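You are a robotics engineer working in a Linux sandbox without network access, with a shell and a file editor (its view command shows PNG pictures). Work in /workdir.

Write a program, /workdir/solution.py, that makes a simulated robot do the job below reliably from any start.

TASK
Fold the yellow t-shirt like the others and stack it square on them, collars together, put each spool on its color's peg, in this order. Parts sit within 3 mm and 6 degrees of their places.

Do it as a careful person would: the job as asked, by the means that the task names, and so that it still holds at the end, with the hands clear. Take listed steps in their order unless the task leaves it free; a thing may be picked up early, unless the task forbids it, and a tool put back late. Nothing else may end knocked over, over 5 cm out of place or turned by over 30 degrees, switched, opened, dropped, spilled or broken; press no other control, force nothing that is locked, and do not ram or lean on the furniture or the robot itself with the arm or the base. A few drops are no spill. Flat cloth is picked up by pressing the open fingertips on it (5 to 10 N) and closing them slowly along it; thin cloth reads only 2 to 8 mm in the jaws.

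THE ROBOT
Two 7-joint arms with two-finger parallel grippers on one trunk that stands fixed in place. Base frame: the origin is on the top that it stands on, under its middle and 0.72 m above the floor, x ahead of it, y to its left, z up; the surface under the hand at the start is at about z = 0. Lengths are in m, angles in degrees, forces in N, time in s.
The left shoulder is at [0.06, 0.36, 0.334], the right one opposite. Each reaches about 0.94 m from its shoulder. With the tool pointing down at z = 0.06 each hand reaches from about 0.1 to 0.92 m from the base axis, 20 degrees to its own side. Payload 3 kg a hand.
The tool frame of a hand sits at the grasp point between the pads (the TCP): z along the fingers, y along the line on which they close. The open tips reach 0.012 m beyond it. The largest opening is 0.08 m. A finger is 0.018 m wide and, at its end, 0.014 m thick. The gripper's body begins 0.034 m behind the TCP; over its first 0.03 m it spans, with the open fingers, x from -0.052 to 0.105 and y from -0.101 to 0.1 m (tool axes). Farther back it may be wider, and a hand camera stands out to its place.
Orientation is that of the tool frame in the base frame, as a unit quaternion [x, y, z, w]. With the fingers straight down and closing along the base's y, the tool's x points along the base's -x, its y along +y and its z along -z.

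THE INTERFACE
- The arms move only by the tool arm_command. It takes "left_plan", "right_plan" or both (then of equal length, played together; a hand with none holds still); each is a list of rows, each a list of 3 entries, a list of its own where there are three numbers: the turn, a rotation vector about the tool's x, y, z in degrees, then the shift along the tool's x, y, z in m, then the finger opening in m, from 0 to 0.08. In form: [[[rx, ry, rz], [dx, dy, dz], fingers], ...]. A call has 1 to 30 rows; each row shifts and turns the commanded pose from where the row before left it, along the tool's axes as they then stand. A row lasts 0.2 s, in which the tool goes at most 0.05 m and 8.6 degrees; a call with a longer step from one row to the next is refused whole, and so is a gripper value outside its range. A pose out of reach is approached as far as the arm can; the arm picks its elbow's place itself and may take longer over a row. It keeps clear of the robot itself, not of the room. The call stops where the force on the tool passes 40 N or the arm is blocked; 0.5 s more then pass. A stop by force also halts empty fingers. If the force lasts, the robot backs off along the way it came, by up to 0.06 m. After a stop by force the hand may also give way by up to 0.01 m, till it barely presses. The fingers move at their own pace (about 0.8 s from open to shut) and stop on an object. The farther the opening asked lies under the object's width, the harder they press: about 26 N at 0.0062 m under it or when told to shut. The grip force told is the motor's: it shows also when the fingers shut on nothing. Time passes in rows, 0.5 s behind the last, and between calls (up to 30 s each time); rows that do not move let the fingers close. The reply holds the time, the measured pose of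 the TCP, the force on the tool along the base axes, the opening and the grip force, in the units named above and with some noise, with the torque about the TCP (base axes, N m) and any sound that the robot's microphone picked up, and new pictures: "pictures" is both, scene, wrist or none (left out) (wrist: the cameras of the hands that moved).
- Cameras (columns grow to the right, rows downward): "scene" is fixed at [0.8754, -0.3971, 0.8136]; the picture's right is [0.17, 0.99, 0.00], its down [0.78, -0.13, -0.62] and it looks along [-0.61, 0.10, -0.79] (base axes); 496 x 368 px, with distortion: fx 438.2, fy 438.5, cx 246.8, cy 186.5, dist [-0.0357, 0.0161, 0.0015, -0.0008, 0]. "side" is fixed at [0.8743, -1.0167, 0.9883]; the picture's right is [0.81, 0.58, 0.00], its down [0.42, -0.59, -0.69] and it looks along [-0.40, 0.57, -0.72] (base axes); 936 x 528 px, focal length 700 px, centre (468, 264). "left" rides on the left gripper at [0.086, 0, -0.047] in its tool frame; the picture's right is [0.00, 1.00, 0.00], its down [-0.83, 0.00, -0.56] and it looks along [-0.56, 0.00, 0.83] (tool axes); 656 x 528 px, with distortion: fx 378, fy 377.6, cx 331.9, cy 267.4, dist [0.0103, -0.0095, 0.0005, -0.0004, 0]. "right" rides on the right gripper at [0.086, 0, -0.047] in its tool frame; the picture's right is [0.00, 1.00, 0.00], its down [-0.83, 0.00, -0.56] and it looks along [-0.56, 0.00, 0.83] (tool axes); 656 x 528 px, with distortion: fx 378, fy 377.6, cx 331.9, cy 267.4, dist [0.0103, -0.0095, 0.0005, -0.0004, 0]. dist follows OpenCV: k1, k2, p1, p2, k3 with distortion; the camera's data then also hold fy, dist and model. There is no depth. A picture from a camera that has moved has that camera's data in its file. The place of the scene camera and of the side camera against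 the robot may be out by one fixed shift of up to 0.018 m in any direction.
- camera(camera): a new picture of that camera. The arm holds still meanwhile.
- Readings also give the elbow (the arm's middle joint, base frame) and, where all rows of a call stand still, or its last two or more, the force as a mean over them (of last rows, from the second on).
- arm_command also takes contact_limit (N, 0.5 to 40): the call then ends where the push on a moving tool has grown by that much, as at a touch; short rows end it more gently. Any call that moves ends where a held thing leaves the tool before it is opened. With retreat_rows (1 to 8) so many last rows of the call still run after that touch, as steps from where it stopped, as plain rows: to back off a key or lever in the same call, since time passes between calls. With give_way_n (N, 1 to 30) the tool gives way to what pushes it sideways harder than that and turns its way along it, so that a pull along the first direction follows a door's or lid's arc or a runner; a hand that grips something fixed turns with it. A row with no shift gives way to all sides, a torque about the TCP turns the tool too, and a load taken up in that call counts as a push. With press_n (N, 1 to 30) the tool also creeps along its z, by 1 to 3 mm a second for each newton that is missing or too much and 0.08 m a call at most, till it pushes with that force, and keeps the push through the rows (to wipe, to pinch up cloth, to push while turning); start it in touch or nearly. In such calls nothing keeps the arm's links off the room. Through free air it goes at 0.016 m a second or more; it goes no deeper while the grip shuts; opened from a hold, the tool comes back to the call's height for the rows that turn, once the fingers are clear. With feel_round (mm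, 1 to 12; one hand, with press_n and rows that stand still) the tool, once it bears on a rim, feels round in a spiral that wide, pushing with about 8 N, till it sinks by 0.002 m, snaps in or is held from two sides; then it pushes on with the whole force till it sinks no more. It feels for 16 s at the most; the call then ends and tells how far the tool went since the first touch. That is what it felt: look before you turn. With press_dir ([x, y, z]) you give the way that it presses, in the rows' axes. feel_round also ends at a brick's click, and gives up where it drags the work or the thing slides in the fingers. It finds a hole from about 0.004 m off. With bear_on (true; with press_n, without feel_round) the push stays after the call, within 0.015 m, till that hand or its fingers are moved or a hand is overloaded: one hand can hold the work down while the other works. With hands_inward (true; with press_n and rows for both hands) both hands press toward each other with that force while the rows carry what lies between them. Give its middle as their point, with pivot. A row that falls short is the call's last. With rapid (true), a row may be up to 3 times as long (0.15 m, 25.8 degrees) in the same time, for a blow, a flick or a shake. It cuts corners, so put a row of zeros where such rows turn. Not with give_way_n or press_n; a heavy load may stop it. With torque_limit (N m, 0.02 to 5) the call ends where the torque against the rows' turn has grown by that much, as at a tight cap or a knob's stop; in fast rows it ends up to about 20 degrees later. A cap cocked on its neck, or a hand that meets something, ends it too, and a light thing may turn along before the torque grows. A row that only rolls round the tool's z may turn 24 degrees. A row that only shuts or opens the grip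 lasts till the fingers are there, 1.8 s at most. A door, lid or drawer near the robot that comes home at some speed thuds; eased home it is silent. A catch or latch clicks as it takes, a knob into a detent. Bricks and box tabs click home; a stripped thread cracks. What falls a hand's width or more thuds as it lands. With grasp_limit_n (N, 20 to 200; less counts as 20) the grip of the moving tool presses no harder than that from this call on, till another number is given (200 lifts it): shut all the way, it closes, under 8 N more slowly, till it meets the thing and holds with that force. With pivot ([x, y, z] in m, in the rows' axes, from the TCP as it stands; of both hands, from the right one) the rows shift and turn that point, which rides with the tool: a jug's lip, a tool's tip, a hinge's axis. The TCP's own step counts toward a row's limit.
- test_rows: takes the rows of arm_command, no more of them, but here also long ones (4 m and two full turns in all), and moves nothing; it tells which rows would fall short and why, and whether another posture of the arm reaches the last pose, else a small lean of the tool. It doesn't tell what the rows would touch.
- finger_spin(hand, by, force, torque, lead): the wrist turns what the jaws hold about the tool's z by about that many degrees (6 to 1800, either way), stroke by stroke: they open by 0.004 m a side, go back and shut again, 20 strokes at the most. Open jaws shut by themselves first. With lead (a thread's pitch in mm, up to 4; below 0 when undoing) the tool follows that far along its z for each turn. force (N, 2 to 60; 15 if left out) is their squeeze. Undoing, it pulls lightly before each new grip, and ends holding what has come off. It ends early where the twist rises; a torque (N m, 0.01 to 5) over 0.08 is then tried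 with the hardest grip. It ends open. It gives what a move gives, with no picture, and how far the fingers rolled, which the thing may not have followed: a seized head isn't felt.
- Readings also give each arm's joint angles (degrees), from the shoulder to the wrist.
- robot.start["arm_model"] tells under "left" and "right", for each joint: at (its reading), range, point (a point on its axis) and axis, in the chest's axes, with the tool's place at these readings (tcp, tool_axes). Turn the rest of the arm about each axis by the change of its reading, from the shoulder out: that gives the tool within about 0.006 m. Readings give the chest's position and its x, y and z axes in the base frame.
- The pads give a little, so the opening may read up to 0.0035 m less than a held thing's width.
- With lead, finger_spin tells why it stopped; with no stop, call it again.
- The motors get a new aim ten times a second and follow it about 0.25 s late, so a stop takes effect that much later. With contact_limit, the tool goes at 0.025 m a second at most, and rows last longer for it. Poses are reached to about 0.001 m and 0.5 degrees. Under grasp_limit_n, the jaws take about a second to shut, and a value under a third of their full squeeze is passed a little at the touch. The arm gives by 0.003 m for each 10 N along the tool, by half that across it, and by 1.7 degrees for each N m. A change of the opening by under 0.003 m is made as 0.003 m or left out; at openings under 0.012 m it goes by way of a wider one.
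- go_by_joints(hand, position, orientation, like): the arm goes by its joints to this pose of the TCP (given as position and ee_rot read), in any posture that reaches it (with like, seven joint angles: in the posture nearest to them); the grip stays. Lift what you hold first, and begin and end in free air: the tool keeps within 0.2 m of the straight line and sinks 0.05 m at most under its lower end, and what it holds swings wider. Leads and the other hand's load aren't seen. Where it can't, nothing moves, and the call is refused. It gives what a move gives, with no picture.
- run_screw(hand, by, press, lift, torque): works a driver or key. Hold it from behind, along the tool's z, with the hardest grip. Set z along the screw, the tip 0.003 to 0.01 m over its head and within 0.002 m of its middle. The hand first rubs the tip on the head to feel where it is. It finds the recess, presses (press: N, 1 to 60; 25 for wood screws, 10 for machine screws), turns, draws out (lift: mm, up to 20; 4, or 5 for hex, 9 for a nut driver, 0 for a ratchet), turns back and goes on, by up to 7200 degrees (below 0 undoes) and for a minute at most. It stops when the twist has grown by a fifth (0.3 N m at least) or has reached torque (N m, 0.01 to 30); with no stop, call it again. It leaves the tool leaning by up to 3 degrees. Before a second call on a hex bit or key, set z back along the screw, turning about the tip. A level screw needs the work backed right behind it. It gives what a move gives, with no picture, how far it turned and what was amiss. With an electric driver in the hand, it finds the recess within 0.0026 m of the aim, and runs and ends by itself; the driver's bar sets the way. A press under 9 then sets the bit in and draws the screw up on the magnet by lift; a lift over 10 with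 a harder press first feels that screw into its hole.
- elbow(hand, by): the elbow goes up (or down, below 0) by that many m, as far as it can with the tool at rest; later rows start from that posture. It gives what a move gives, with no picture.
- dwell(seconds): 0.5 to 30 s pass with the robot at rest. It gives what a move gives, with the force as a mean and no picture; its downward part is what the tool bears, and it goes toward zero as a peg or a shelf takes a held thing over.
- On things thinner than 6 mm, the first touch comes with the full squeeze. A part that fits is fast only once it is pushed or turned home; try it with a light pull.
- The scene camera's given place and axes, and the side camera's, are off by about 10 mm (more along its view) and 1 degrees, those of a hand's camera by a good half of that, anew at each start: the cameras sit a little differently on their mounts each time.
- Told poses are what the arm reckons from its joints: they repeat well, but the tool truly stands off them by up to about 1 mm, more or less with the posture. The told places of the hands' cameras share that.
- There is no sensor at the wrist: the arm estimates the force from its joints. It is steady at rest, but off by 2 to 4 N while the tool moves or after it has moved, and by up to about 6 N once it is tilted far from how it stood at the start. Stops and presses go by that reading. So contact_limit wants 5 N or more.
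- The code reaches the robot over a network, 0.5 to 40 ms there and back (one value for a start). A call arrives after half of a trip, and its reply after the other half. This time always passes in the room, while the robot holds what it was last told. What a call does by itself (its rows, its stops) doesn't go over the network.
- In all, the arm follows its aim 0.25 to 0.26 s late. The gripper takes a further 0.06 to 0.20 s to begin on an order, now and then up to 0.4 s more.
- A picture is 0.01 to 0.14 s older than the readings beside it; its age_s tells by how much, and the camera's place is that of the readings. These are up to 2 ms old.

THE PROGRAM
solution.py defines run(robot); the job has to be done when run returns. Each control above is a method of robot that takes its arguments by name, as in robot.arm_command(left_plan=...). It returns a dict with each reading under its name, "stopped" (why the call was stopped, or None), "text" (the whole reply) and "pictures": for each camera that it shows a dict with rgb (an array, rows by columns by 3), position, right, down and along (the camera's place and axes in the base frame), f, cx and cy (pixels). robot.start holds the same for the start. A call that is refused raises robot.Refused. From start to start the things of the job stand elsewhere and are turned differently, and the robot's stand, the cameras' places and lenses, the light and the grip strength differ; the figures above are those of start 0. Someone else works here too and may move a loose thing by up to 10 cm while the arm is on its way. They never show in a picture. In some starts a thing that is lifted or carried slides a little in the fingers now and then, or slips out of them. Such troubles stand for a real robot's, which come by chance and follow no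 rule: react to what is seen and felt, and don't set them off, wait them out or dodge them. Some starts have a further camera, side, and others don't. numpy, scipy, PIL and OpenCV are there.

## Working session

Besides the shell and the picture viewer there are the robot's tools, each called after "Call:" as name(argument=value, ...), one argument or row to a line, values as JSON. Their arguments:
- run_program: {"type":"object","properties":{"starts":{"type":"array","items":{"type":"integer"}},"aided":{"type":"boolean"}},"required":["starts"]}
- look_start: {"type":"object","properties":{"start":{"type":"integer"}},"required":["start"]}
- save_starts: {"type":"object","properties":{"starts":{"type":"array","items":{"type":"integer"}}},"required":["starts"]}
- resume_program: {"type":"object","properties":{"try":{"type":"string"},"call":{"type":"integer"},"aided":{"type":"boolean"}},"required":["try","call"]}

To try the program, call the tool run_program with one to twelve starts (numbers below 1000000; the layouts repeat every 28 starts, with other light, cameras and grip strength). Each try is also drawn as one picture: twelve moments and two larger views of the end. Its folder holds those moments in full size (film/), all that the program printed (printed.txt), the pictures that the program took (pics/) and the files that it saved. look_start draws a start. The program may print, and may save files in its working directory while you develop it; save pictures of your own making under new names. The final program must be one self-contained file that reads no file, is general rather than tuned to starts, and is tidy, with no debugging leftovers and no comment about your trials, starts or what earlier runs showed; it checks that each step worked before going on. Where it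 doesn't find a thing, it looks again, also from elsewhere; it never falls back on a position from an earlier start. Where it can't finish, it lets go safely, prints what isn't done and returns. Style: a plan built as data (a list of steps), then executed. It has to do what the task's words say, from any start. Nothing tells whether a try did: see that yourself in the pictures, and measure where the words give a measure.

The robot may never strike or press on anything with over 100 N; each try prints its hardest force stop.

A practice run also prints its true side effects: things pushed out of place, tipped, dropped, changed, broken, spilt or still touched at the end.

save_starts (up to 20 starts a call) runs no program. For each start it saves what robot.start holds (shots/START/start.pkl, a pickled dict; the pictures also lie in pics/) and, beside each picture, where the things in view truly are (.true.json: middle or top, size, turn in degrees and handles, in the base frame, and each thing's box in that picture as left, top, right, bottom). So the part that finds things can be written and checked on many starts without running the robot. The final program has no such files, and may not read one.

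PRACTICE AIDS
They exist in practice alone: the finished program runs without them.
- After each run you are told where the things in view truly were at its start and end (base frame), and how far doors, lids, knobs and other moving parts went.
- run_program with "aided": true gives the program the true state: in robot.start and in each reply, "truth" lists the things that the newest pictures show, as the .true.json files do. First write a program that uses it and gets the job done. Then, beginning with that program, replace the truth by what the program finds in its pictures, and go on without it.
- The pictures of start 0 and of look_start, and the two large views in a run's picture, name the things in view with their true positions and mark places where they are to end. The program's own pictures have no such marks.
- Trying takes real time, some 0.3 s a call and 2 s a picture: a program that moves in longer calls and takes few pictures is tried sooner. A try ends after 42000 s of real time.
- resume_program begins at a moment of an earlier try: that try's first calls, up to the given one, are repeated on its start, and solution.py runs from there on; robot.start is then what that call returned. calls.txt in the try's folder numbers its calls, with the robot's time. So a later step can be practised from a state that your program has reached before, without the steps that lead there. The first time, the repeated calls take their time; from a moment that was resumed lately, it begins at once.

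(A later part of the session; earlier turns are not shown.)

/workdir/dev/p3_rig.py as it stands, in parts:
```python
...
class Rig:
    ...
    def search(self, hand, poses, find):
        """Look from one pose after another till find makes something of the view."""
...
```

```bash
cd /workdir/runs; ls | tail -20; cat 019_start21/printed.txt | cut -c1-260 | head -50; grep -n "out of reach\|short by" 019_start21/log.txt | cut -c1-300 | head
```

```text
017_start4
017_start5
017_start8
017_start9
018_start12
018_start22
018_start6
018_start7
019_start10
019_start12
019_start15
019_start17
019_start19
019_start21
019_start22
019_start23
019_start26
019_start27
019_start6
019_start7
   strip -2.6 0.136 0.16 0.154 0.169
   thin [0.0069, 0.0048]
   gaps [0.0067, 0.0067] spread [ 0.037 -0.046]
   lean 50 (30, 0)
  ! t=174 a pose is out of reach ["left hand out of reach, approached as far as the arm can: row 8 (row 8: the arm would meet the robot's body; short by 0.013 m and 3.0 degrees)"]
lay the shirt folded on the pile, attempt 1: a pose is out of reach t=174
  ! t=192 a pose is out of reach ['left hand out of reach, approached as far as the arm can: row 2 (row 2: the arm is stretched; short by 0.031 m and 0.0 degrees)']
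  ! t=196 a pose is out of reach ['left hand out of reach, approached as far as the arm can: row 2 (row 2: the arm is stretched; short by 0.027 m and 0.0 degrees)']
  ! t=198 a pose is out of reach ['left hand out of reach, approached as far as the arm can: row 1 (row 1: the arm is stretched; short by 0.032 m and 0.0 degrees)']
lay the shirt folded on the pile, attempt 2: a garment is partly out of view t=199
    survey 3 [] 0
    feel 2 0.0345
  ! t=243 stopped in row 10 (right hand): it sank and bears again, or is held from two sides; the co []
put the green spool on its peg, attempt 1: test drop 0.12 t=258
    survey 3 [('gr', [0.39, -0.546, 0.016], 0)] 0
    lying [ 0.388 -0.546  0.016] 0 tips False open 0.04 room 0.005
    lying [ 0.416 -0.194  0.016] 54 tips True open 0.044 room 0.007
  ! t=346 stopped in row 6 (right hand): the held thing left the tool; the commanded pose is now the []
put the green spool on its peg, attempt 2: stopped in row 6 (right hand): the held thing left the tool; the commanded pose is now  t=346
    survey 3 [('gr', [0.319, -0.301, 0.016], 12)] 0
    lying [ 0.319 -0.297  0.016] 6 tips False open 0.04 room 0.009
    lying [ 0.414 -0.194  0.016] 18 tips True open 0.044 room 0.007
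put the purple spool on its peg, attempt 1: test drop (0.0, -20) t=475
    survey 3 [('pu', [0.51, -0.671, 0.016], 42)] 0
    lying [ 0.511 -0.672  0.016] 42 tips True open 0.044 room 0.007
  ! t=543 stopped in row 3 (right hand): the held thing left the tool; the commanded pose is now the []
put the purple spool on its peg, attempt 2: stopped in row 3 (right hand): the held thing left the tool; the commanded pose is now t=543
    survey 5 [] 0
put the orange spool on its peg, attempt 1: the spools no longer stand where they did t=602
    survey 3 [] 0
put the orange spool on its peg, attempt 2: the spools no longer stand where they did t=624
    survey 3 [] 0
put the orange spool on its peg, attempt 3: the spools no longer stand where they did t=647
    survey 3 [] 0
put the orange spool on its peg, attempt 4: the spools no longer stand where they did t=670
    survey 3 [] 0
put the orange spool on its peg, attempt 5: the spools no longer stand where they did t=694
    survey 3 [] 0
put the orange spool on its peg, attempt 6: the spools no longer stand where they did t=717
    survey 3 [] 0
put the orange spool on its peg, attempt 1: the spools no longer stand where they did t=762
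    survey 3 [] 0
put the orange spool on its peg, attempt 2: the spools no longer stand where they did t=785
    survey 3 [] 0
  ! t=814 stopped in row 3 (right hand): the held thing left the tool; the commanded pose is now the []
put the orange spool on its peg, attempt 3: stopped in row 3 (right hand): the held thing left the tool; the commanded pose is now t=814
    survey 3 [('or', [0.44, -0.441, 0.016], 18)] 0
    lying [ 0.439 -0.439  0.016] 18 tips False open 0.04 room 0.009
    lying [ 0.414 -0.196  0.016] 54 tips True open 0.044 room 0.007
Not done: lay the shirt folded on the pile
60:t=174.2 v20 {} a pose is out of reach | l [0.3233 0.3943 0.2086] F=[ 0.4 -0.7 -0.1] gap=0.0297 g=0 r [0.4409 0.1206 0.2162] F=[ 0.6  2.4 -0.5] gap=0.0304 g=0
70:left hand out of reach, approached as far as the arm can: row 8 (row 8: the arm would meet the robot's body; short by 0.013 m and 3.0 degrees)
89:t=191.6 v21 {} a pose is out of reach | l [ 0.4422 -0.1543  0.5032] F=[ 2.7 -0.5  1.1] gap=0.0798 g=0
99:left hand out of reach, approached as far as the arm can: row 2 (row 2: the arm is stretched; short by 0.031 m and 0.0 degrees)
112:t=196.4 v23 {} a pose is out of reach | l [ 0.4613 -0.1091  0.5306] F=[ 1.7 -1.5  1.3] gap=0.0798 g=0
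122:left hand out of reach, approached as far as the arm can: row 2 (row 2: the arm is stretched; short by 0.027 m and 0.0 degrees)
134:t=198.3 v24 {} a pose is out of reach | l [ 0.4622 -0.1087  0.5296] F=[ 2.1 -1.2  1. ] gap=0.0798 g=0
144:left hand out of reach, approached as far as the arm can: row 1 (row 1: the arm is stretched; short by 0.032 m and 0.0 degrees)
```

```bash
cd /workdir/runs; cat 019_start23/printed.txt | cut -c1-330 | head -50;  cat 019_start6/printed.txt | cut -c1-330 | head -40
```

```text
   strip -1.0 0.156 0.168 0.172 0.174
   thin [0.007, 0.0048]
   gaps [0.007, 0.006] spread [ 0.039 -0.047]
   lean 20 (30, 0)
   packet [-0.007 -0.021] [0.006 0.005] [array([-0.099,  0.094]), array([-0.083,  0.086])]
    survey 3 [] 0
put the orange spool on its peg, attempt 1: the peg is no longer where it was t=213
    survey 5 [] 0
put the orange spool on its peg, attempt 2: the spools no longer stand where they did t=272
    survey 6 [] 0
put the orange spool on its peg, attempt 3: test drop 0.12 t=333
    survey 3 [] 0
put the orange spool on its peg, attempt 4: the peg is no longer where it was t=367
    survey 5 [] 0
put the orange spool on its peg, attempt 5: the peg is no longer where it was t=435
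    survey 5 [] 0
put the orange spool on its peg, attempt 6: the peg is no longer where it was t=506
    survey 5 [] 0
put the green spool on its peg, attempt 1: test drop (0.0, -50) t=570
    survey 5 [('gr', [0.388, -0.533, 0.016], -48)] 0
    lying [ 0.385 -0.537  0.016] -48 tips False open 0.04 room 0.006
    lying [ 0.342 -0.114  0.016] 24 tips True open 0.044 room 0.007
put the green spool on its peg, attempt 2: a pose is out of reach t=642
    survey 6 [('gr', [0.343, -0.11, 0.016], 18)] 0
    lying [ 0.341 -0.114  0.016] 18 tips True open 0.044 room 0.007
put the green spool on its peg, attempt 3: a pose is out of reach t=704
    survey 6 [('gr', [0.343, -0.109, 0.016], 18)] 0
    lying [ 0.341 -0.114  0.016] 18 tips True open 0.044 room 0.007
put the green spool on its peg, attempt 4: a pose is out of reach t=764
    survey 6 [('gr', [0.343, -0.109, 0.016], 18)] 0
    lying [ 0.341 -0.114  0.016] 18 tips True open 0.044 room 0.007
put the green spool on its peg, attempt 5: a pose is out of reach t=822
    survey 6 [('gr', [0.343, -0.11, 0.016], 18)] 0
    lying [ 0.341 -0.114  0.016] 18 tips True open 0.044 room 0.007
put the green spool on its peg, attempt 6: a pose is out of reach t=886
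    survey 6 [('gr', [0.343, -0.109, 0.016], 18)] 0
    feel 2 0.0335
    feel 2 0.0335
  ! t=1072 stopped in row 3 (right hand): the held thing left the tool; the commanded pose is now the []
put the orange spool on its peg, attempt 1: stopped in row 3 (right hand): the held thing left the tool; the commanded pose is now t=1072
    survey 6 [('gr', [0.344, -0.111, 0.016], 18)] 0
    feel 2 0.033
    lying [ 0.342 -0.114  0.016] 18 tips True open 0.044 room 0.007
  ! t=1204 stopped in row 3 (right hand): the held thing left the tool; the commanded pose is now the []
put the green spool on its peg, attempt 1: stopped in row 3 (right hand): the held thing left the tool; the commanded pose is now  t=1204
    survey 5 [] 0
   strip 0.6 0.161 0.165 0.171 0.169
   gaps [0.0068, 0.0068] spread [ 0.039 -0.04 ]
   lean 20 (30, 0)
   packet [-0.009 -0.005] [0.006 0.   ] [array([-0.092,  0.088]), array([-0.082,  0.083])]
    survey 3 [] 0
put the green spool on its peg, attempt 1: test drop 0.06 t=218
    survey 3 [('gr', [0.286, -0.503, 0.037], 66)] 0
    lying [ 0.286 -0.499  0.037] 60 tips False open 0.054 room 0.010
  ! t=267 a pose is out of reach ['right hand out of reach, approached as far as the arm can: row 3 (row 3: joint 4 at its end (1 is at the shoulder); short by 0.02 m and 3.0 degrees)']
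put the green spool on its peg, attempt 2: a pose is out of reach t=267
  ! t=268 a pose is out of reach ["right hand out of reach, approached as far as the arm can: row 3 (row 3: the arm would meet the robot's body; short by 0.025 m and 4.0 degrees)"]
put the green spool on its peg, recovery: a pose is out of reach
    survey 3 [('gr', [0.47, -0.45, 0.016], -78)] 0
    lying [ 0.471 -0.451  0.016] -90 tips True open 0.044 room 0.007
  ! t=312 stopped in row 4 (right hand): the held thing left the tool; the commanded pose is now the []
put the green spool on its peg, attempt 3: stopped in row 4 (right hand): the held thing left the tool; the commanded pose is now  t=312
    survey 3 [('gr', [0.46, -0.422, 0.016], -90)] 0
    lying [ 0.461 -0.421  0.016] -90 tips True open 0.044 room 0.007
    feel 2 0.0339
  ! t=408 stopped in row 10 (right hand): it sank and bears again, or is held from two sides; the co []
  ! t=440 stopped in row 3 (right hand): the held thing left the tool; the commanded pose is now the []
put the purple spool on its peg, attempt 1: stopped in row 3 (right hand): the held thing left the tool; the commanded pose is now t=440
    survey 3 [('pu', [0.455, -0.515, 0.016], 0)] 0
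    lying [ 0.454 -0.516  0.016] 0 tips False open 0.04 room 0.009
    lying [ 0.413 -0.095  0.016] 60 tips True open 0.044 room 0.007
put the orange spool on its peg, attempt 1: test drop (0.0, -50) t=553
    survey 3 [('or', [0.376, -0.429, 0.016], -48)] 0
    lying [ 0.374 -0.43   0.016] -48 tips False open 0.04 room 0.006
    lying [ 0.413 -0.097  0.016] 0 tips True open 0.044 room 0.007
```

```bash
cd /workdir/runs; sed -n 50,88p 019_start21/log.txt | cut -c1-260; echo ------; grep -n -B6 -A12 "t=642\.\|t=641\." 019_start23/log.txt | cut -c1-260 | head -60
```

```text
t=148.4 v20 {} None | r [ 0.3727 -0.1495  0.0305] F=[-1.4  1.7  1.1] gap=0.0501 g=0
t=149.2 v20 {} None | r [ 0.3734 -0.1495  0.0221] F=[-0.7  1.9  3.7] gap=0.0501 g=0
t=150.7 v20 {'press_n': 7.0} None | r [ 0.3734 -0.1478  0.02  ] F=[-0.8  0.7  7.4] gap=0.0501 g=1
t=152.9 v20 {'press_n': 7.0} None | r [ 0.3738 -0.1475  0.0197] F=[-0.5  1.8  8.7] gap=0.0115 g=4
t=154.5 v20 {} None | r [ 0.374  -0.1471  0.021 ] F=[-0.1  2.   4.5] gap=0.0069 g=15
t=156.2 v20 {} None | l [ 0.3785 -0.0525  0.0507] F=[ 0.8  0.6 -1. ] gap=0.0067 g=12 r [ 0.3738 -0.1475  0.0509] F=[-1.9  0.9 -1.7] gap=0.0067 g=14
t=158.7 v20 {} None | l [ 0.2809 -0.0482  0.2904] F=[ 2.3 -0.5 -2.3] gap=0.0064 g=12 r [ 0.2753 -0.143   0.2902] F=[-0.8  1.  -0.3] gap=0.0067 g=14
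t=162.2 v20 {} None | l [0.2259 0.24   0.2874] F=[ 2.2 -1.8 -1.8] gap=0.0062 g=10 r [0.2651 0.154  0.2901] F=[-0.7 -1.2  1.5] gap=0.0064 g=14
t=165.6 v20 {} None | l [0.3983 0.3207 0.0718] F=[ 1.3 -2.8  0.3] gap=0.0046 g=30 r [0.4384 0.2316 0.072 ] F=[-1.2  0.7  3.2] gap=0.0062 g=13
t=171.9 v20 {} None | l [0.4167 0.3285 0.1526] F=[ 1.1 -1.  -1.8] gap=0.0297 g=0 r [0.4559 0.2395 0.1517] F=[-0.5  0.3  0.2] gap=0.0304 g=0
t=174.2 v20 {} a pose is out of reach | l [0.3233 0.3943 0.2086] F=[ 0.4 -0.7 -0.1] gap=0.0297 g=0 r [0.4409 0.1206 0.2162] F=[ 0.6  2.4 -0.5] gap=0.0304 g=0
clock: 174.2
left_position: [0.3233, 0.3943, 0.2086]
left_ee_rot: [0.424, 0.902, -0.04, 0.064]
left_ft_force: [0.4, -0.7, -0.1]
left_ft_torque: [0.15, 0.0, 0.03]
left_finger_gap: 0.0297
left_grip_force: 0.1
left_joint angles: [-58.2, -68.9, 57.0, 173.8, 63.5, 75.4, -105.5]
left_elbow: [-0.028, 0.087, 0.4901]
left hand out of reach, approached as far as the arm can: row 8 (row 8: the arm would meet the robot's body; short by 0.013 m and 3.0 degrees)
right_position: [0.4409, 0.1206, 0.2162]
right_ee_rot: [-0.488, 0.871, 0.047, 0.03]
right_ft_force: [0.6, 2.4, -0.5]
right_ft_torque: [-0.4, -0.11, -0.03]
right_finger_gap: 0.0304
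right_grip_force: 0.0
right_joint angles: [54.2, 16.5, -3.4, 116.1, 6.9, 42.4, -12.4]
right_elbow: [0.1628, -0.2259, 0.614]
left joints allow a turn about the tool's z of: [100.0, 0.0]
right joints allow a turn about the tool's z of: [140.0, -230.0]
chest position: [-0.0, -0.0, 0.3339]
chest axes: [[1.0, 0.0, 0.0], [0.0, 1.0, 0.0], [0.0, 0.0, 1.0]]
t=175.6 v20 {} None | l [0.3231 0.3944 0.2084] F=[ 0.5 -0.7  0.3] gap=0.0398 g=0 r [0.441  0.1209 0.2164] F=[ 0.8  2.2 -0.4] gap=0.0403 g=0
t=176.3 v20 {} None | l [0.3231 0.3944 0.2084] F=[ 0.7 -0.6  0.1] gap=0.0398 g=0 r [0.441  0.1209 0.2164] F=[ 0.9  2.4 -0.3] gap=0.0403 g=0
t=180.7 v20 {} None | r [ 0.4705 -0.4997  0.2997] F=[1.7 2.2 1. ] gap=0.0800 g=0
t=185.1 v20 {} None | l [0.4496 0.3795 0.3201] F=[ 1.2 -1.4  0. ] gap=0.0798 g=0
t=185.8 v20 {} None | r [ 0.4694 -0.5     0.3006] F=[1.  2.4 0.2] gap=0.0800 g=0
t=189.0 v20 {} None | l [ 0.4219 -0.154   0.453 ] F=[ 1.5 -1.7  0.3] gap=0.0798 g=0
------
297-chest axes: [[1.0, 0.0, 0.0], [0.0, 1.0, 0.0], [0.0, 0.0, 1.0]]
298-stopped in row 3 (right hand): the force on the tool changed by as much as was asked; the commanded pose now lies on the row's line, as far along as the tool got
299-t=634.0 v78 {} None | r [ 0.3573 -0.1088  0.1499] F=[-2.1  0.2  0.3] gap=0.0418 g=0
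300-t=634.9 v78 {} None | r [ 0.4005 -0.1154  0.1704] F=[-1.4  1.3 -0.5] gap=0.0797 g=0
301-t=638.4 v79 {} None | r [ 0.3343 -0.1176  0.1302] F=[ 0.5  0.7 -0.6] gap=0.0444 g=0
302-t=639.6 v79 {} None | r [ 0.3336 -0.1179  0.0838] F=[-0.2  1.7 -0.1] gap=0.0444 g=0
303:t=642.1 v79 {'contact_limit': 10} a pose is out of reach | r [ 0.3338 -0.1171  0.0419] F=[-0.4  1.6 -1.1] gap=0.0444 g=0
304-clock: 642.1
305-left_position: [0.45, 0.3797, 0.3204]
306-left_ee_rot: [-0.001, 0.985, 0.001, -0.173]
307-left_ft_force: [0.6, 1.5, -1.5]
308-left_ft_torque: [-0.31, 0.12, 0.1]
309-left_finger_gap: 0.0797
310-left_grip_force: 0.0
311-left_joint angles: [29.6, -16.4, -30.0, 133.2, -7.7, 81.3, 4.7]
312-left_elbow: [0.063, 0.406, 0.6571]
313-right_position: [0.3338, -0.1171, 0.0419]
314-right_ee_rot: [-0.203, 0.957, 0.041, 0.202]
315-right_ft_force: [-0.4, 1.6, -1.1]
```

```bash
cd /workdir/runs; grep -n -B3 -A14 "passed 40\|force.*40 N\|over 40" 019_start7/log.txt | cut -c1-300 | head -80; ls 019_start7 | head -20; tail -5 019_start7/calls.txt | cut -c1-300
```

```text
calls.txt
film
film.png
log.txt
pics
printed.txt
solution.py
v000l.pkl
v001r.pkl
v002r.pkl
v003r.pkl
v004r.pkl
v005r.pkl
v006r.pkl
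v007l.pkl
v008l.pkl
v009l.pkl
v010l.pkl
v011l.pkl
v012l.pkl
321 487.6 s arm_command
322 490.0 s go_by_joints
323 491.2 s arm_command
324 492.0 s go_by_joints
325 492.7 s arm_command
```

```bash
cd /workdir/runs; sed -n 315,335p 019_start23/log.txt | cut -c1-300; echo; cat 019_start7/printed.txt | cut -c1-250; grep -n "stopped in" 019_start7/log.txt | cut -c1-220
```

```text
right_ft_force: [-0.4, 1.6, -1.1]
right_ft_torque: [-0.18, -0.03, 0.21]
right_finger_gap: 0.0444
right_grip_force: 0.1
right_joint angles: [-104.6, -26.1, 153.1, 168.1, -0.1, -32.7, 29.2]
right_elbow: [0.1478, -0.1712, 0.585]
right hand out of reach, approached as far as the arm can: row 2 (row 2: joint 6 at its end (1 is at the shoulder); short by 0.02 m and 0.0 degrees)
right joints allow a turn about the tool's z of: [90.0, -240.0]
chest position: [-0.0003, 0.0002, 0.3339]
chest axes: [[1.0, 0.0, 0.0], [0.0, 1.0, 0.0], [0.0, 0.0, 1.0]]
t=644.3 v79 {} None | l [0.45   0.3797 0.3205] F=[ 0.   2.6 -2. ] gap=0.0797 g=0 r [ 0.334  -0.1184  0.2002] F=[ 0.   1.7 -1.8] gap=0.0444 g=0
t=649.6 v79 {} None | r [ 0.4706 -0.4991  0.2994] F=[-2.6  1.9 -0.3] gap=0.0799 g=0
t=651.1 v79 {} None | l [0.4502 0.3799 0.3191] F=[ 1.   2.7 -1.1] gap=0.0797 g=0
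t=651.9 v79 {} None | l [0.4501 0.38   0.3205] F=[-1.1  1.2 -0.7] gap=0.0797 g=0
t=653.8 v79 {} None | r [ 0.3612 -0.54    0.2518] F=[-1.7  1.4 -0.2] gap=0.0799 g=0
t=657.7 v80 {} None | r [ 0.5286 -0.5393  0.3806] F=[-0.6  0.6 -1.7] gap=0.0799 g=0
t=661.6 v81 {} None | r [ 0.4768 -0.6875  0.2773] F=[-1.8  0.5 -1.3] gap=0.0799 g=0
t=665.4 v82 {} None | r [ 0.4753 -0.3905  0.2776] F=[-1.3  0.1  1. ] gap=0.0799 g=0
t=676.7 v83 {} None | r [ 0.4102 -0.6184  0.3018] F=[-0.4  1.4  0.1] gap=0.0799 g=0
t=683.4 v84 {} None | r [ 0.3699 -0.4606  0.3011] F=[-1.   1.9 -0.6] gap=0.0799 g=0
t=689.7 v85 {} None | r [ 0.5101 -0.2805  0.3017] F=[-1.4  2.1 -0.8] gap=0.0799 g=0

   strip -1.6 0.152 0.157 0.169 0.175
   gaps [0.006, 0.0064] spread [ 0.038 -0.038]
   lean 20 (30, 0)
   packet [-0.011 -0.019] [0.003 0.001] [array([-0.091,  0.088]), array([-0.082,  0.082])]
    survey 3 [] 0
put the green spool on its peg, attempt 1: test drop 0.06 t=216
    survey 3 [('gr', [0.275, -0.438, 0.037], 84)] 0
    lying [ 0.27  -0.438  0.037] -78 tips False open 0.054 room 0.003
    lying [ 0.409 -0.109  0.016] -24 tips True open 0.044 room 0.007
put the orange spool on its peg, attempt 1: test drop (0.0, -20) t=369
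    survey 3 [('or', [0.378, -0.441, 0.016], -18)] 0
    lying [ 0.379 -0.44   0.016] -18 tips False open 0.04 room 0.007
    lying [ 0.414 -0.094  0.016] 36 tips True open 0.044 room 0.007
70:t=199.9 v27 {'contact_limit': 6} stopped in row 2 (right hand): the force on the tool passed its limit at 47 N (the readings are from after the stop); the commanded pose is now the measured one | r [ 0.2465 -0.384   0
92:stopped in row 2 (right hand): the force on the tool passed its limit at 47 N (the readings are from after the stop); the commanded pose is now the measured one
114:t=270.9 v34 {'contact_limit': 7} stopped in row 3 (right hand): the force on the tool changed by as much as was asked; the commanded pose now lies on the row's line, as far along as the tool got | r [ 0.4167 -0.0919 
136:stopped in row 3 (right hand): the force on the tool changed by as much as was asked; the commanded pose now lies on the row's line, as far along as the tool got
145:t=294.9 v35 {'contact_limit': 7} stopped in row 3 (right hand): the force on the tool changed by as much as was asked; the commanded pose now lies on the row's line, as far along as the tool got | r [ 0.4182 -0.0927 
167:stopped in row 3 (right hand): the force on the tool changed by as much as was asked; the commanded pose now lies on the row's line, as far along as the tool got
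176:t=317.0 v37 {'contact_limit': 6} stopped in row 2 (right hand): the force on the tool passed its limit at 48 N (the readings are from after the stop); the commanded pose is now the measured one | r [ 0.2459 -0.4381  
198:stopped in row 2 (right hand): the force on the tool passed its limit at 48 N (the readings are from after the stop); the commanded pose is now the measured one
207:t=336.4 v40 {'contact_limit': 6} stopped in row 2 (right hand): the force on the tool changed by as much as was asked; the commanded pose now lies on the row's line, as far along as the tool got | r [ 0.2449 -0.4922 
229:stopped in row 2 (right hand): the force on the tool changed by as much as was asked; the commanded pose now lies on the row's line, as far along as the tool got
238:t=354.3 v43 {'contact_limit': 6} stopped in row 2 (right hand): the force on the tool changed by as much as was asked; the commanded pose now lies on the row's line, as far along as the tool got | r [ 0.3104 -0.3844 
260:stopped in row 2 (right hand): the force on the tool changed by as much as was asked; the commanded pose now lies on the row's line, as far along as the tool got
284:t=421.0 v50 {'contact_limit': 7} stopped in row 3 (right hand): the force on the tool changed by as much as was asked; the commanded pose now lies on the row's line, as far along as the tool got | r [ 0.4136 -0.096  
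306:stopped in row 3 (right hand): the force on the tool changed by as much as was asked; the commanded pose now lies on the row's line, as far along as the tool got
315:t=443.2 v51 {'contact_limit': 7} stopped in row 3 (right hand): the force on the tool changed by as much as was asked; the commanded pose now lies on the row's line, as far along as the tool got | r [ 0.4189 -0.0925 
337:stopped in row 3 (right hand): the force on the tool changed by as much as was asked; the commanded pose now lies on the row's line, as far along as the tool got
346:t=464.4 v53 {'contact_limit': 6} stopped in row 2 (right hand): the force on the tool changed by as much as was asked; the commanded pose now lies on the row's line, as far along as the tool got | r [ 0.3111 -0.4381 
368:stopped in row 2 (right hand): the force on the tool changed by as much as was asked; the commanded pose now lies on the row's line, as far along as the tool got
377:t=483.2 v56 {'contact_limit': 6} stopped in row 2 (right hand): the force on the tool changed by as much as was asked; the commanded pose now lies on the row's line, as far along as the tool got | r [ 0.3112 -0.4929 
399:stopped in row 2 (right hand): the force on the tool changed by as much as was asked; the commanded pose now lies on the row's line, as far along as the tool got
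```

```bash
cd /workdir/runs; cat 019_start12/printed.txt | cut -c1-250; for s in 6 7 10 12 15 17 19 22 26 27; do echo $s; grep -h "contact_limit': 6" 019_start$s/log.txt | cut -c1-200 | awk '{print}' | sed 's/{.contact_limit.: 6}//' | cut -c1-220 | sed 's/the commanded pose.*|/|/' ; done
```

```text
   strip -1.3 0.145 0.166 0.161 0.172
   thin [0.0061, 0.0043]
   thin [0.0061, 0.0054]
   gaps [0.0061, 0.0061] spread [ 0.038 -0.054]
   lean 20 (30, 0)
   packet [-0.013 -0.02 ] [0.004 0.001] [array([-0.106,  0.091]), array([-0.081,  0.082])]
    survey 3 [] 0
    feel 2 0.035
put the white spool on its peg, attempt 1: test drop 0.06 t=259
    survey 3 [('wh', [0.291, -0.414, 0.037], 48)] 0
    lying [ 0.289 -0.41   0.037] 42 tips False open 0.054 room 0.001
put the white spool on its peg, attempt 2: stopped in row 1 (right hand): the force on the tool changed by as much as was asked; t t=301
    survey 3 [('wh', [0.289, -0.412, 0.037], 48)] 0
    lying [ 0.289 -0.41   0.037] 42 tips False open 0.054 room 0.001
put the white spool on its peg, attempt 3: stopped in row 1 (right hand): the force on the tool changed by as much as was asked; t t=338
    survey 3 [('wh', [0.289, -0.412, 0.037], 48)] 0
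    lying [ 0.289 -0.41   0.037] 42 tips False open 0.054 room 0.001
put the white spool on its peg, attempt 4: stopped in row 1 (right hand): the force on the tool changed by as much as was asked; t t=375
    survey 3 [('wh', [0.289, -0.412, 0.037], 48)] 0
    lying [ 0.289 -0.41   0.037] 42 tips False open 0.054 room 0.001
put the white spool on its peg, attempt 5: stopped in row 1 (right hand): the force on the tool changed by as much as was asked; t t=410
    survey 3 [('wh', [0.289, -0.412, 0.037], 48)] 0
    lying [ 0.289 -0.409  0.037] 42 tips False open 0.054 room 0.001
put the white spool on its peg, attempt 6: stopped in row 1 (right hand): the force on the tool changed by as much as was asked; t t=444
    survey 3 [('wh', [0.291, -0.414, 0.037], 48)] 0
    feel 2 0.0337
    feel 2 0.0337
    feel 2 0.0343
put the purple spool on its peg, attempt 1: test drop (0.0, 20) t=603
    survey 4 [('wh', [0.286, -0.405, 0.037], 42), ('pu', [0.385, -0.454, 0.016], 0)] 0
    lying [ 0.385 -0.455  0.016] 0 tips False open 0.04 room 0.007
    lying [ 0.416 -0.095  0.016] 54 tips True open 0.044 room 0.007
    feel 2 0.0312
put the white spool on its peg, attempt 1: the hand has no room there, or cannot reach it t=729
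Not done: put the white spool on its peg
6
t=204.6 v27  stopped in row 2 (right hand): the force on the tool changed by as much as was asked; | r [
t=389.9 v46  stopped in row 1 (right hand): the force on the tool changed by as much as was asked; | r [
t=428.2 v49  stopped in row 2 (right hand): the force on the tool changed by as much as was asked; | r [
t=536.1 v59  stopped in row 2 (right hand): the force on the tool changed by as much as was asked; | r [
t=647.0 v69  stopped in row 2 (right hand): the force on the tool changed by as much as was asked; | r [
t=666.7 v72  stopped in row 2 (right hand): the force on the tool changed by as much as was asked; | r [
7
t=199.9 v27  stopped in row 2 (right hand): the force on the tool passed its limit at 47 N (the readings are from after the stop); | r [ 
t=317.0 v37  stopped in row 2 (right hand): the force on the tool passed its limit at 48 N (the readings are from after the stop); | r [ 
t=336.4 v40  stopped in row 2 (right hand): the force on the tool changed by as much as was asked; | r [
t=354.3 v43  stopped in row 2 (right hand): the force on the tool changed by as much as was asked; | r [
t=464.4 v53  stopped in row 2 (right hand): the force on the tool changed by as much as was asked; | r [
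t=483.2 v56  stopped in row 2 (right hand): the force on the tool changed by as much as was asked; | r [
10
t=194.9 v27  stopped in row 1 (right hand): the force on the tool changed by as much as was asked; | r [
t=338.4 v37  stopped in row 2 (right hand): the force on the tool changed by as much as was asked; | r [
t=356.4 v40  stopped in row 1 (right hand): the force on the tool changed by as much as was asked; | r [
t=398.6 v43  stopped in row 2 (right hand): the force on the tool changed by as much as was asked; | r [
t=607.3 v65  stopped in row 2 (right hand): the force on the tool changed by as much as was asked; | r [
t=626.6 v68  stopped in row 2 (right hand): the force on the tool changed by as much as was asked; | r [
12
t=222.8 v27  stopped in row 1 (right hand): the force on the tool changed by as much as was asked; | r [
t=487.4 v60  stopped in row 1 (right hand): the force on the tool changed by as much as was asked; | r [
t=526.1 v63  stopped in row 1 (right hand): the force on the tool changed by as much as was asked; | r [
t=563.6 v66  stopped in row 1 (right hand): the force on the tool changed by as much as was asked; | r [
t=703.5 v77  stopped in row 1 (right hand): the force on the tool changed by as much as was asked; | r [
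15
17
t=367.2 v57  stopped in row 2 (right hand): the force on the tool changed by as much as was asked; | r [
t=476.6 v67  stopped in row 2 (right hand): the force on the tool changed by as much as was asked; | r [
t=494.0 v70  stopped in row 1 (right hand): the force on the tool changed by as much as was asked; | r [
t=518.9 v73  stopped in row 2 (right hand): the force on the tool changed by as much as was asked; | r [
t=634.0 v83  stopped in row 2 (right hand): the force on the tool changed by as much as was asked; | r [
t=654.5 v86  stopped in row 2 (right hand): the force on the tool changed by as much as was asked; | r [
19
t=189.3 v27  stopped in row 2 (right hand): the force on the tool changed by as much as was asked; | r [
t=245.1 v35  stopped in row 1 (right hand): the force on the tool changed by as much as was asked; | r [
t=273.0 v38  stopped in row 1 (right hand): the force on the tool changed by as much as was asked; | r [
t=315.2 v41  stopped in row 2 (right hand): the force on the tool changed by as much as was asked; | r [
t=426.1 v51  stopped in row 2 (right hand): the force on the tool changed by as much as was asked; | r [
t=443.8 v54  stopped in row 2 (right hand): the force on the tool changed by as much as was asked; | r [
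22
t=208.7 v27  stopped in row 2 (right hand): the force on the tool changed by as much as was asked; | r [
t=325.2 v37  stopped in row 2 (right hand): the force on the tool changed by as much as was asked; | r [
t=342.8 v40  a pose is out of reach | r [ 0.2479 -0.3871  0.0804] F=[-0.6 -0.1  1.5] gap=0.0311 g=37
t=371.0 v43  stopped in row 2 (right hand): the force on the tool changed by as much as was asked; | r [
t=484.7 v53  stopped in row 2 (right hand): the force on the tool changed by as much as was asked; | r [
t=504.4 v56  stopped in row 2 (right hand): the force on the tool changed by as much as was asked; | r [
26
t=259.3 v37  stopped in row 2 (right hand): the force on the tool changed by as much as was asked; | r [
t=425.8 v61  stopped in row 2 (right hand): the force on the tool changed by as much as was asked; | r [
t=444.7 v64  stopped in row 1 (right hand): the force on the tool changed by as much as was asked; | r [
t=483.4 v67  stopped in row 1 (right hand): the force on the tool changed by as much as was asked; | r [
t=625.8 v82  stopped in row 1 (right hand): the force on the tool changed by as much as was asked; | r [
27
t=200.9 v27  stopped in row 2 (right hand): the force on the tool changed by as much as was asked; | r [
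t=313.5 v37  stopped in row 1 (right hand): the force on the tool changed by as much as was asked; | r [
t=376.6 v45  stopped in row 2 (right hand): the force on the tool changed by as much as was asked; | r [
t=394.2 v48  stopped in row 2 (right hand): the force on the tool changed by as much as was asked; | r [
t=509.2 v58  stopped in row 1 (right hand): the force on the tool changed by as much as was asked; | r [
t=547.8 v61  stopped in row 2 (right hand): the force on the tool changed by as much as was asked; | r [
```

```bash
cd /workdir/runs; cat > /tmp/seat.py <<'E'
import re,glob
for d in sorted(glob.glob('019_start*')):
    L=[l for l in open(d+'/log.txt') if l.startswith('t=')]
    for i,l in enumerate(L):
        if "'contact_limit': 6" in l:
            g=lambda l:[float(x) for x in re.search(r'r \[([^\]]*)\]',l).group(1).split()]
            F=re.search(r'F=\[([^\]]*)\]',l).group(1)
            p,q=g(L[i-1]),g(l)
            why='PASS' if 'passed its' in l else 'touch' if 'changed' in l else 'reach' if 'reach' in l else 'none'
            print(d[4:],why,'xy',q[:2],'dz %.4f'%(q[2]-(p[2]-0.046)),'F',F, l.split('gap=')[1].strip())
E
python /tmp/seat.py
```

```text
start10 touch xy [0.2452, -0.3859] dz 0.0327 F 1.3 1.  0.  0.0308 g=42
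start10 touch xy [0.2467, -0.441] dz 0.0000 F 0.8 0.6 1.2 0.0301 g=42
start10 touch xy [0.2472, -0.4951] dz 0.0345 F  2.1 -0.2 -0.9 0.0308 g=42
start10 touch xy [0.307, -0.3852] dz 0.0012 F 1.8 0.3 1.1 0.0301 g=42
start10 touch xy [0.3102, -0.4397] dz 0.0006 F  0.   2.6 -0.4 0.0299 g=42
start10 touch xy [0.3137, -0.4938] dz -0.0003 F -0.1 -0.4  0.7 0.0304 g=42
start12 touch xy [0.2474, -0.4926] dz 0.0345 F  0.1 -1.7  0.  0.0301 g=42
start12 touch xy [0.245, -0.4349] dz 0.0334 F  0.8 -1.1 -0.7 0.0310 g=42
start12 touch xy [0.3085, -0.4899] dz 0.0334 F  0.4 -1.1 -0.3 0.0299 g=42
start12 touch xy [0.3105, -0.4342] dz 0.0339 F  0.5 -1.5  1.5 0.0302 g=42
start12 touch xy [0.3141, -0.3798] dz 0.0311 F  2.1 -1.4  2.1 0.0301 g=42
start17 touch xy [0.2466, -0.4387] dz 0.0000 F 0.  1.8 1.9 0.0311 g=35
start17 touch xy [0.248, -0.4923] dz 0.0001 F -1.2  2.1  1.3 0.0304 g=36
start17 touch xy [0.3121, -0.3841] dz 0.0334 F -1.6  2.5  1.3 0.0308 g=36
start17 touch xy [0.3146, -0.4371] dz 0.0005 F -0.6  0.7  1.6 0.0308 g=36
start17 touch xy [0.3137, -0.4914] dz 0.0005 F -1.5  1.3  1.7 0.0297 g=36
start17 touch xy [0.2478, -0.3836] dz 0.0005 F -1.   1.9  1.8 0.0301 g=36
start19 touch xy [0.2466, -0.5935] dz 0.0001 F -1.1  0.5  1.9 0.0307 g=28
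start19 touch xy [0.2466, -0.5397] dz 0.0335 F -2.3  0.5 -1.4 0.0310 g=28
start19 touch xy [0.2442, -0.4879] dz 0.0322 F -2.5  0.6 -0.5 0.0310 g=28
start19 touch xy [0.3129, -0.597] dz 0.0010 F -1.7  0.6  0.3 0.0310 g=28
start19 touch xy [0.3133, -0.5432] dz 0.0009 F -1.9 -0.8  0.4 0.0307 g=28
start19 touch xy [0.3129, -0.489] dz 0.0014 F -2.1 -1.1  1.3 0.0307 g=28
start21 touch xy [0.2479, -0.4848] dz 0.0340 F 2.  1.4 1.5 0.0304 g=30
start21 touch xy [0.2472, -0.5384] dz 0.0010 F 0.4 0.9 2.7 0.0308 g=30
start21 touch xy [0.2467, -0.5921] dz 0.0013 F 0.1 1.8 1.3 0.0306 g=30
start21 touch xy [0.3134, -0.4841] dz 0.0009 F 0.3 0.5 1.8 0.0308 g=29
start21 touch xy [0.3134, -0.5913] dz 0.0019 F -0.2  1.7  2.8 0.0306 g=30
start21 touch xy [0.3143, -0.5377] dz 0.0004 F -0.4  0.5  0.9 0.0308 g=30
start22 touch xy [0.2467, -0.4943] dz 0.0009 F -1.6  1.7  3.1 0.0303 g=37
start22 touch xy [0.247, -0.4405] dz 0.0013 F  0.7 -0.2  2.  0.0303 g=37
start22 reach xy [0.2479, -0.3871] dz 0.0221 F -0.6 -0.1  1.5 0.0311 g=37
start22 touch xy [0.312, -0.4975] dz -0.0008 F -0.9  0.9  2.5 0.0307 g=37
start22 touch xy [0.3148, -0.4438] dz 0.0005 F -1.2  0.1  1.4 0.0300 g=36
start22 touch xy [0.3156, -0.3892] dz 0.0003 F -1.4  0.7  1.  0.0311 g=37
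start23 touch xy [0.2491, -0.5933] dz 0.0001 F -1.7  1.9  0.6 0.0305 g=37
start23 touch xy [0.3143, -0.4847] dz 0.0328 F -0.7  0.5  0.  0.0310 g=37
start23 touch xy [0.3158, -0.5372] dz -0.0002 F -2.1  0.6  1.5 0.0300 g=36
start23 touch xy [0.3163, -0.5909] dz 0.0332 F -1.3  0.6 -0.6 0.0310 g=37
start23 touch xy [0.244, -0.488] dz 0.0325 F -1.7 -1.  -0.8 0.0300 g=37
start23 touch xy [0.2448, -0.5401] dz 0.0001 F -1.6 -0.8  1.6 0.0307 g=38
start26 touch xy [0.2477, -0.4921] dz 0.0002 F  1.3 -1.2  1.1 0.0303 g=32
start26 touch xy [0.248, -0.3844] dz 0.0012 F -0.1 -1.7  2.9 0.0311 g=32
start26 touch xy [0.3148, -0.4916] dz 0.0335 F  1.2 -0.3  0.5 0.0300 g=32
start26 touch xy [0.3138, -0.4369] dz 0.0331 F  0.7 -1.  -0.2 0.0311 g=32
start26 touch xy [0.3122, -0.3817] dz 0.0326 F 0.6 0.4 0.  0.0307 g=32
start27 touch xy [0.2484, -0.3846] dz 0.0004 F  0.3 -0.6 -1.  0.0303 g=33
start27 touch xy [0.2478, -0.4384] dz 0.0334 F  0.2 -0.1 -0.1 0.0300 g=33
start27 touch xy [0.248, -0.4916] dz 0.0003 F  0.2 -1.1  0.5 0.0300 g=33
start27 touch xy [0.3135, -0.3836] dz 0.0005 F  0.7 -0.5  2.8 0.0307 g=33
start27 touch xy [0.3146, -0.4366] dz 0.0333 F  0.8 -1.  -1.  0.0300 g=33
start27 touch xy [0.3153, -0.4909] dz 0.0009 F  0.4 -0.3  1.6 0.0307 g=33
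start6 touch xy [0.247, -0.3851] dz 0.0012 F -0.4  0.2  1.5 0.0308 g=39
start6 touch xy [0.2453, -0.4388] dz 0.0336 F  1.2 -0.4  0.  0.0308 g=39
start6 touch xy [0.2472, -0.4932] dz 0.0016 F 1.7 0.5 0.9 0.0304 g=39
start6 touch xy [0.3103, -0.3848] dz 0.0009 F  0.9 -1.5  0.  0.0304 g=38
start6 touch xy [0.3116, -0.4382] dz 0.0000 F 1.1 0.  1.9 0.0300 g=39
start6 touch xy [0.3129, -0.4916] dz 0.0007 F  2.4 -2.5  2.3 0.0308 g=39
start7 PASS xy [0.2465, -0.384] dz 0.0016 F -0.4  1.   0.8 0.0299 g=43
start7 PASS xy [0.2459, -0.4381] dz -0.0004 F -0.9  1.1  4.9 0.0300 g=43
start7 touch xy [0.2449, -0.4922] dz 0.0012 F -2.3  1.1  1.7 0.0305 g=42
start7 touch xy [0.3104, -0.3844] dz 0.0006 F -1.5 -0.4  2.1 0.0299 g=42
start7 touch xy [0.3111, -0.4381] dz 0.0002 F -2.5  1.3  2.5 0.0309 g=43
start7 touch xy [0.3112, -0.4929] dz 0.0004 F -3.5 -0.2  1.7 0.0302 g=42
```

```bash
cd /workdir; cat dev/t_pk.py; for s in 6 10 17 22 19 27 15 26; do grep -h "strip\|packet\|gaps\|lean" runs/019_start$s/printed.txt | tr '\n' ' ' | cut -c1-300; echo " <- $s"; done; cd dev; python t_pk.py 019 6 10 17 22 19 27 2>&1 | tail
```

```text
from common import *
run=sys.argv[1]; ims=[]
for s in map(int,sys.argv[2:]):
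    fs=sorted(glob.glob(f'/workdir/runs/{run}_start{s}/v*l.pkl')); V=[vload(f) for f in fs[-3:]]
    V=[v for v in V if named(v,'blue t-shirt') and v.clock>V[-1].clock-8]
    v=V[0]; b=named(v,'blue t-shirt')[0]; y=named(v,'yellow')[0]; f=Frame(np.array(b['centre']),b['yaw']-90)
    ss,tt=np.mgrid[-150:150:.8,-140:140:.8]*.001
    im=v.sample(f.point(ss[...,None],tt[...,None],0.058))[0].copy()
    P=lambda s_,t_:(int((t_+.14)/.0008),int((s_+.15)/.0008))
    cv2.rectangle(im,P(-.1145,-.0945),P(.1145,.0945),(255,0,0),1)
    cv2.putText(im,str(s),(5,20),0,.7,(255,255,255),2); ims.append(im)
    if s==int(sys.argv[2]): print(y)
    print(s,'mid',f.local(y['centre']).round(3),y['top_z'],f.local(np.array(y['own_corners'])).round(3).tolist(), y.get('neck') and f.local(y['neck']).round(3))
while len(ims)%4: ims.append(0*ims[0])
cv2.imwrite('../pics/a.png',np.vstack([np.hstack(ims[i:i+4]) for i in range(0,len(ims),4)])[...,::-1])
   strip 0.6 0.161 0.165 0.171 0.169    gaps [0.0068, 0.0068] spread [ 0.039 -0.04 ]    lean 20 (30, 0)    packet [-0.009 -0.005] [0.006 0.   ] [array([-0.092,  0.088]), array([-0.082,  0.083])] 
 <- 6
   strip -0.6 0.157 0.165 0.17 0.169    gaps [0.0064, 0.0066] spread [ 0.038 -0.037]    lean 20 (30, 0)    packet [-0.016  0.003] [-0.004  0.009] [array([-0.086,  0.098]), array([-0.078,  0.084])] 
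 <- 10
   strip 0.7 0.156 0.168 0.17 0.153    gaps [0.0059, 0.0049] spread [ 0.038 -0.053]    lean 20 (30, 0)    packet [-0.007 -0.016] [0.012 0.008] [array([-0.09 ,  0.096]), array([-0.092,  0.082])] 
 <- 17
   strip 0.4 0.159 0.167 0.169 0.166    gaps [0.0063, 0.0067] spread [ 0.038 -0.046]    lean 20 (30, 0)    packet [-0.002 -0.009] [0.009 0.013] [array([-0.092,  0.101]), array([-0.083,  0.082])] 
 <- 22
   strip -1.8 0.15 0.168 0.167 0.178    gaps [0.0065, 0.0065] spread [ 0.037 -0.039]    lean 20 (30, 0)    packet [-0.008 -0.009] [0.004 0.002] [array([-0.093,  0.091]), array([-0.076,  0.083])] 
 <- 19
   strip 0.1 0.154 0.168 0.17 0.173    gaps [0.007, 0.0067] spread [ 0.037 -0.039]    lean 20 (30, 0)    packet [-0.007 -0.003] [0.005 0.018] [array([-0.091,  0.107]), array([-0.081,  0.082])] 
 <- 27
   strip -2.3 0.151 0.154 0.167 0.173    gaps [0.0056, 0.0068] spread [ 0.038 -0.046]    lean 20 (30, 0)    packet [-0.009 -0.019] [ 0.004 -0.006] [array([-0.105,  0.084]), array([-0.084,  0.081])] 
 <- 15
   strip -1.6 0.146 0.163 0.161 0.168    gaps [0.0067, 0.0063] spread [ 0.037 -0.039]    lean 20 (30, 0)    packet [-0.01  -0.013] [-0.003  0.003] [array([-0.104,  0.094]), array([-0.081,  0.079])] 
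 <- 26
{'name': 'yellow t-shirt', 'centre': [0.471, 0.334, 0.055], 'corners': [[0.364, 0.255, 0.058], [0.565, 0.254, 0.059], [0.563, 0.415, 0.054], [0.368, 0.419, 0.052]], 'top_z': 0.077, 'own_corners': [[0.384, 0.309, 0.049], [0.368, 0.351, 0.048], [0.437, 0.299, 0.061], [0.438, 0.397, 0.057]], 'lies_open': 0.26, 'neck': [0.361, 0.329, 0.044]}
6 mid [0.012 0.001] 0.077 [[-0.074, -0.027], [-0.092, 0.015], [-0.021, -0.035], [-0.023, 0.063]] [-0.098 -0.007]
10 mid [0.005 0.004] 0.08 [[-0.09, -0.036], [-0.089, 0.058], [-0.038, -0.043], [-0.048, 0.055]] [-0.108 -0.002]
17 mid [0.012 0.002] 0.085 [[-0.056, -0.057], [-0.071, 0.047], [-0.047, -0.049], [-0.038, 0.058]] [-0.101 -0.003]
22 mid [ 0.014 -0.   ] 0.079 [[-0.077, -0.041], [-0.075, 0.049], [-0.044, -0.035], [-0.043, 0.048]] [-0.097 -0.002]
19 mid [ 0.01  -0.001] 0.079 [[-0.08, -0.062], [-0.089, 0.043], [-0.04, -0.029], [-0.042, 0.057]] [-0.101 -0.014]
27 mid [0.01  0.003] 0.082 [[-0.064, -0.035], [-0.09, 0.055], [-0.037, -0.041], [-0.047, 0.047]] [-0.101  0.013]
```

View /workdir/pics/a.png

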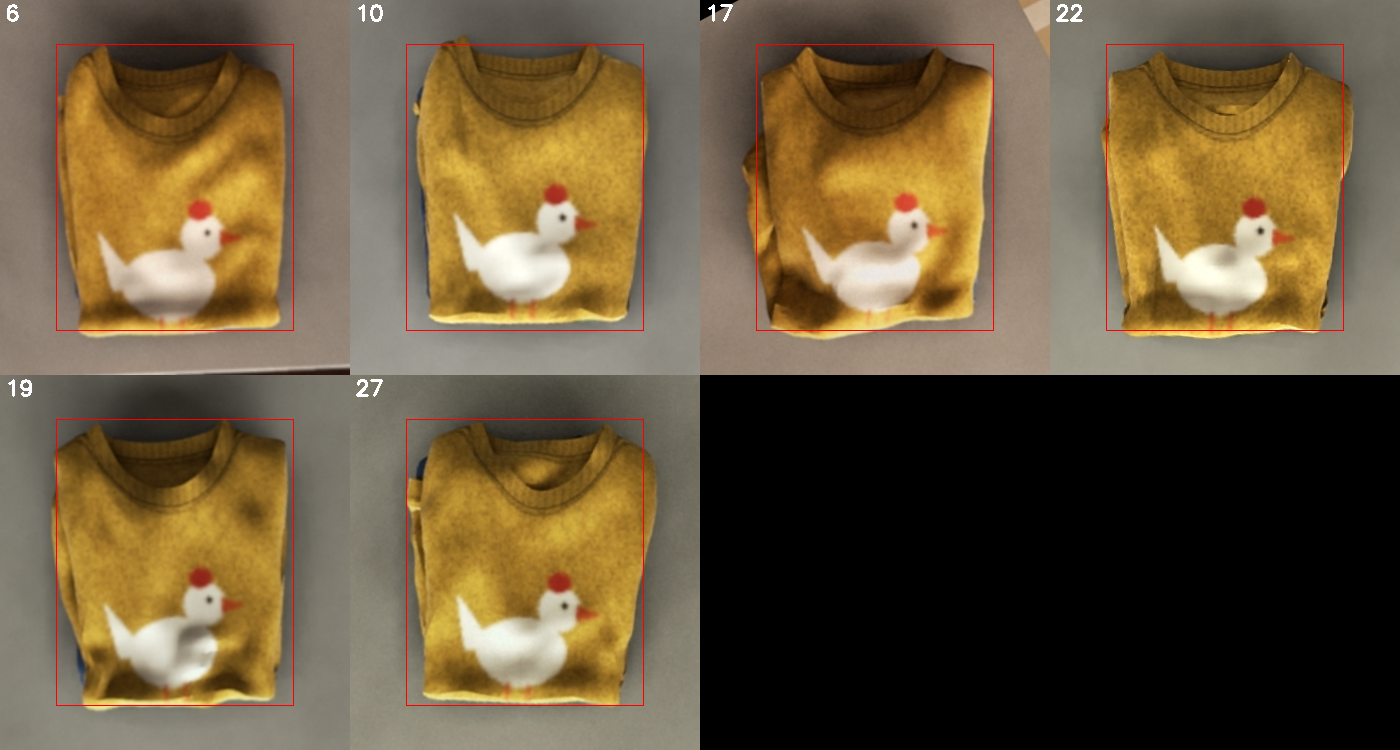

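```bash
cd /workdir/runs; ls 019_start6/film; python - <<'E'
from PIL import Image
import glob
for f in sorted(glob.glob('/workdir/runs/019_start6/film/*')): print(f, Image.open(f).size)
E
cat /workdir/dev/common.py
```

```text
00_0s.png
01_28s.png
02_62s.png
03_90s.png
04_122s.png
05_157s.png
06_210s.png
07_272s.png
08_346s.png
09_431s.png
10_562s.png
11_677s.png
/workdir/runs/019_start6/film/00_0s.png (640, 400)
/workdir/runs/019_start6/film/01_28s.png (640, 400)
/workdir/runs/019_start6/film/02_62s.png (640, 400)
/workdir/runs/019_start6/film/03_90s.png (640, 400)
/workdir/runs/019_start6/film/04_122s.png (640, 400)
/workdir/runs/019_start6/film/05_157s.png (640, 400)
/workdir/runs/019_start6/film/06_210s.png (640, 400)
/workdir/runs/019_start6/film/07_272s.png (640, 400)
/workdir/runs/019_start6/film/08_346s.png (640, 400)
/workdir/runs/019_start6/film/09_431s.png (640, 400)
/workdir/runs/019_start6/film/10_562s.png (640, 400)
/workdir/runs/019_start6/film/11_677s.png (640, 400)
import pickle,glob,time,sys,os
for f in sorted(glob.glob('/workdir/dev/p[0-9]_*.py')): exec(open(f).read())
from vis0 import sheet
M=pickle.load(open('/workdir/dev/mounts.pkl','rb'))
S7=[0,2,3,4,9,11,13,18,22,25]
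def raw(s,n,run='007'): return pickle.load(open(f'/workdir/runs/{run}_start{s}/{n}.pkl','rb'))
def view(s,n,h,run='007'):
    d=raw(s,n,run); l=d['last']
    return View(d['pic'],Pose(np.array(l[h+'_position']),Rotation.from_quat(l[h+'_ee_rot']),l[h+'_finger_gap']),M.get((s,h),np.zeros(6)))
def tr(s,n,key,run='007'): return [t for t in raw(s,n,run)['truth'] if key in t['name']]
def vload(f):
    d=pickle.load(open(f,'rb')); p,q,o=d['hand']
    v=View(d['pic'],Pose(p,Rotation.from_quat(q),o),d['mount']); v.truth=d['truth']; v.clock=d['clock']; return v
def vs(run,s): return [vload(f) for f in sorted(glob.glob(f'/workdir/runs/{run}_start{s}/v*.pkl'))]
def named(v,key): return [t for t in v.truth if key in t['name']]
def heights(V,centre,size,zs,cell=0.001):
    sc=[]
    for z in zs:
        P=[Plan(v,centre,size,z,cell) for v in V]; W=[weave(p)*p.seen for p in P]
        n=0;t=0
        for i,j in itertools.combinations(range(len(V)),2):
            B=lambda x: cv2.GaussianBlur(x.astype(np.float32),(0,0),5)
            t=t+B(W[i]*W[j])/np.sqrt(B(W[i]**2)*B(W[j]**2)+1e-9)
        sc.append(t)
    return np.array(zs)[np.argmax(sc,0)]
def paint(h,lo,hi): return cv2.applyColorMap(np.clip((h-lo)/(hi-lo)*255,0,255).astype(np.uint8),cv2.COLORMAP_TURBO)[...,::-1]
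```

```bash
cd /workdir/runs; python - <<'E'
from PIL import Image
im=Image.open('019_start6/film.png'); print(im.size)
w,h=im.size
im.crop((0,int(h*0.55),w,h)).save('/workdir/pics/a.png')
E
```

```text
(1280, 1000)
```

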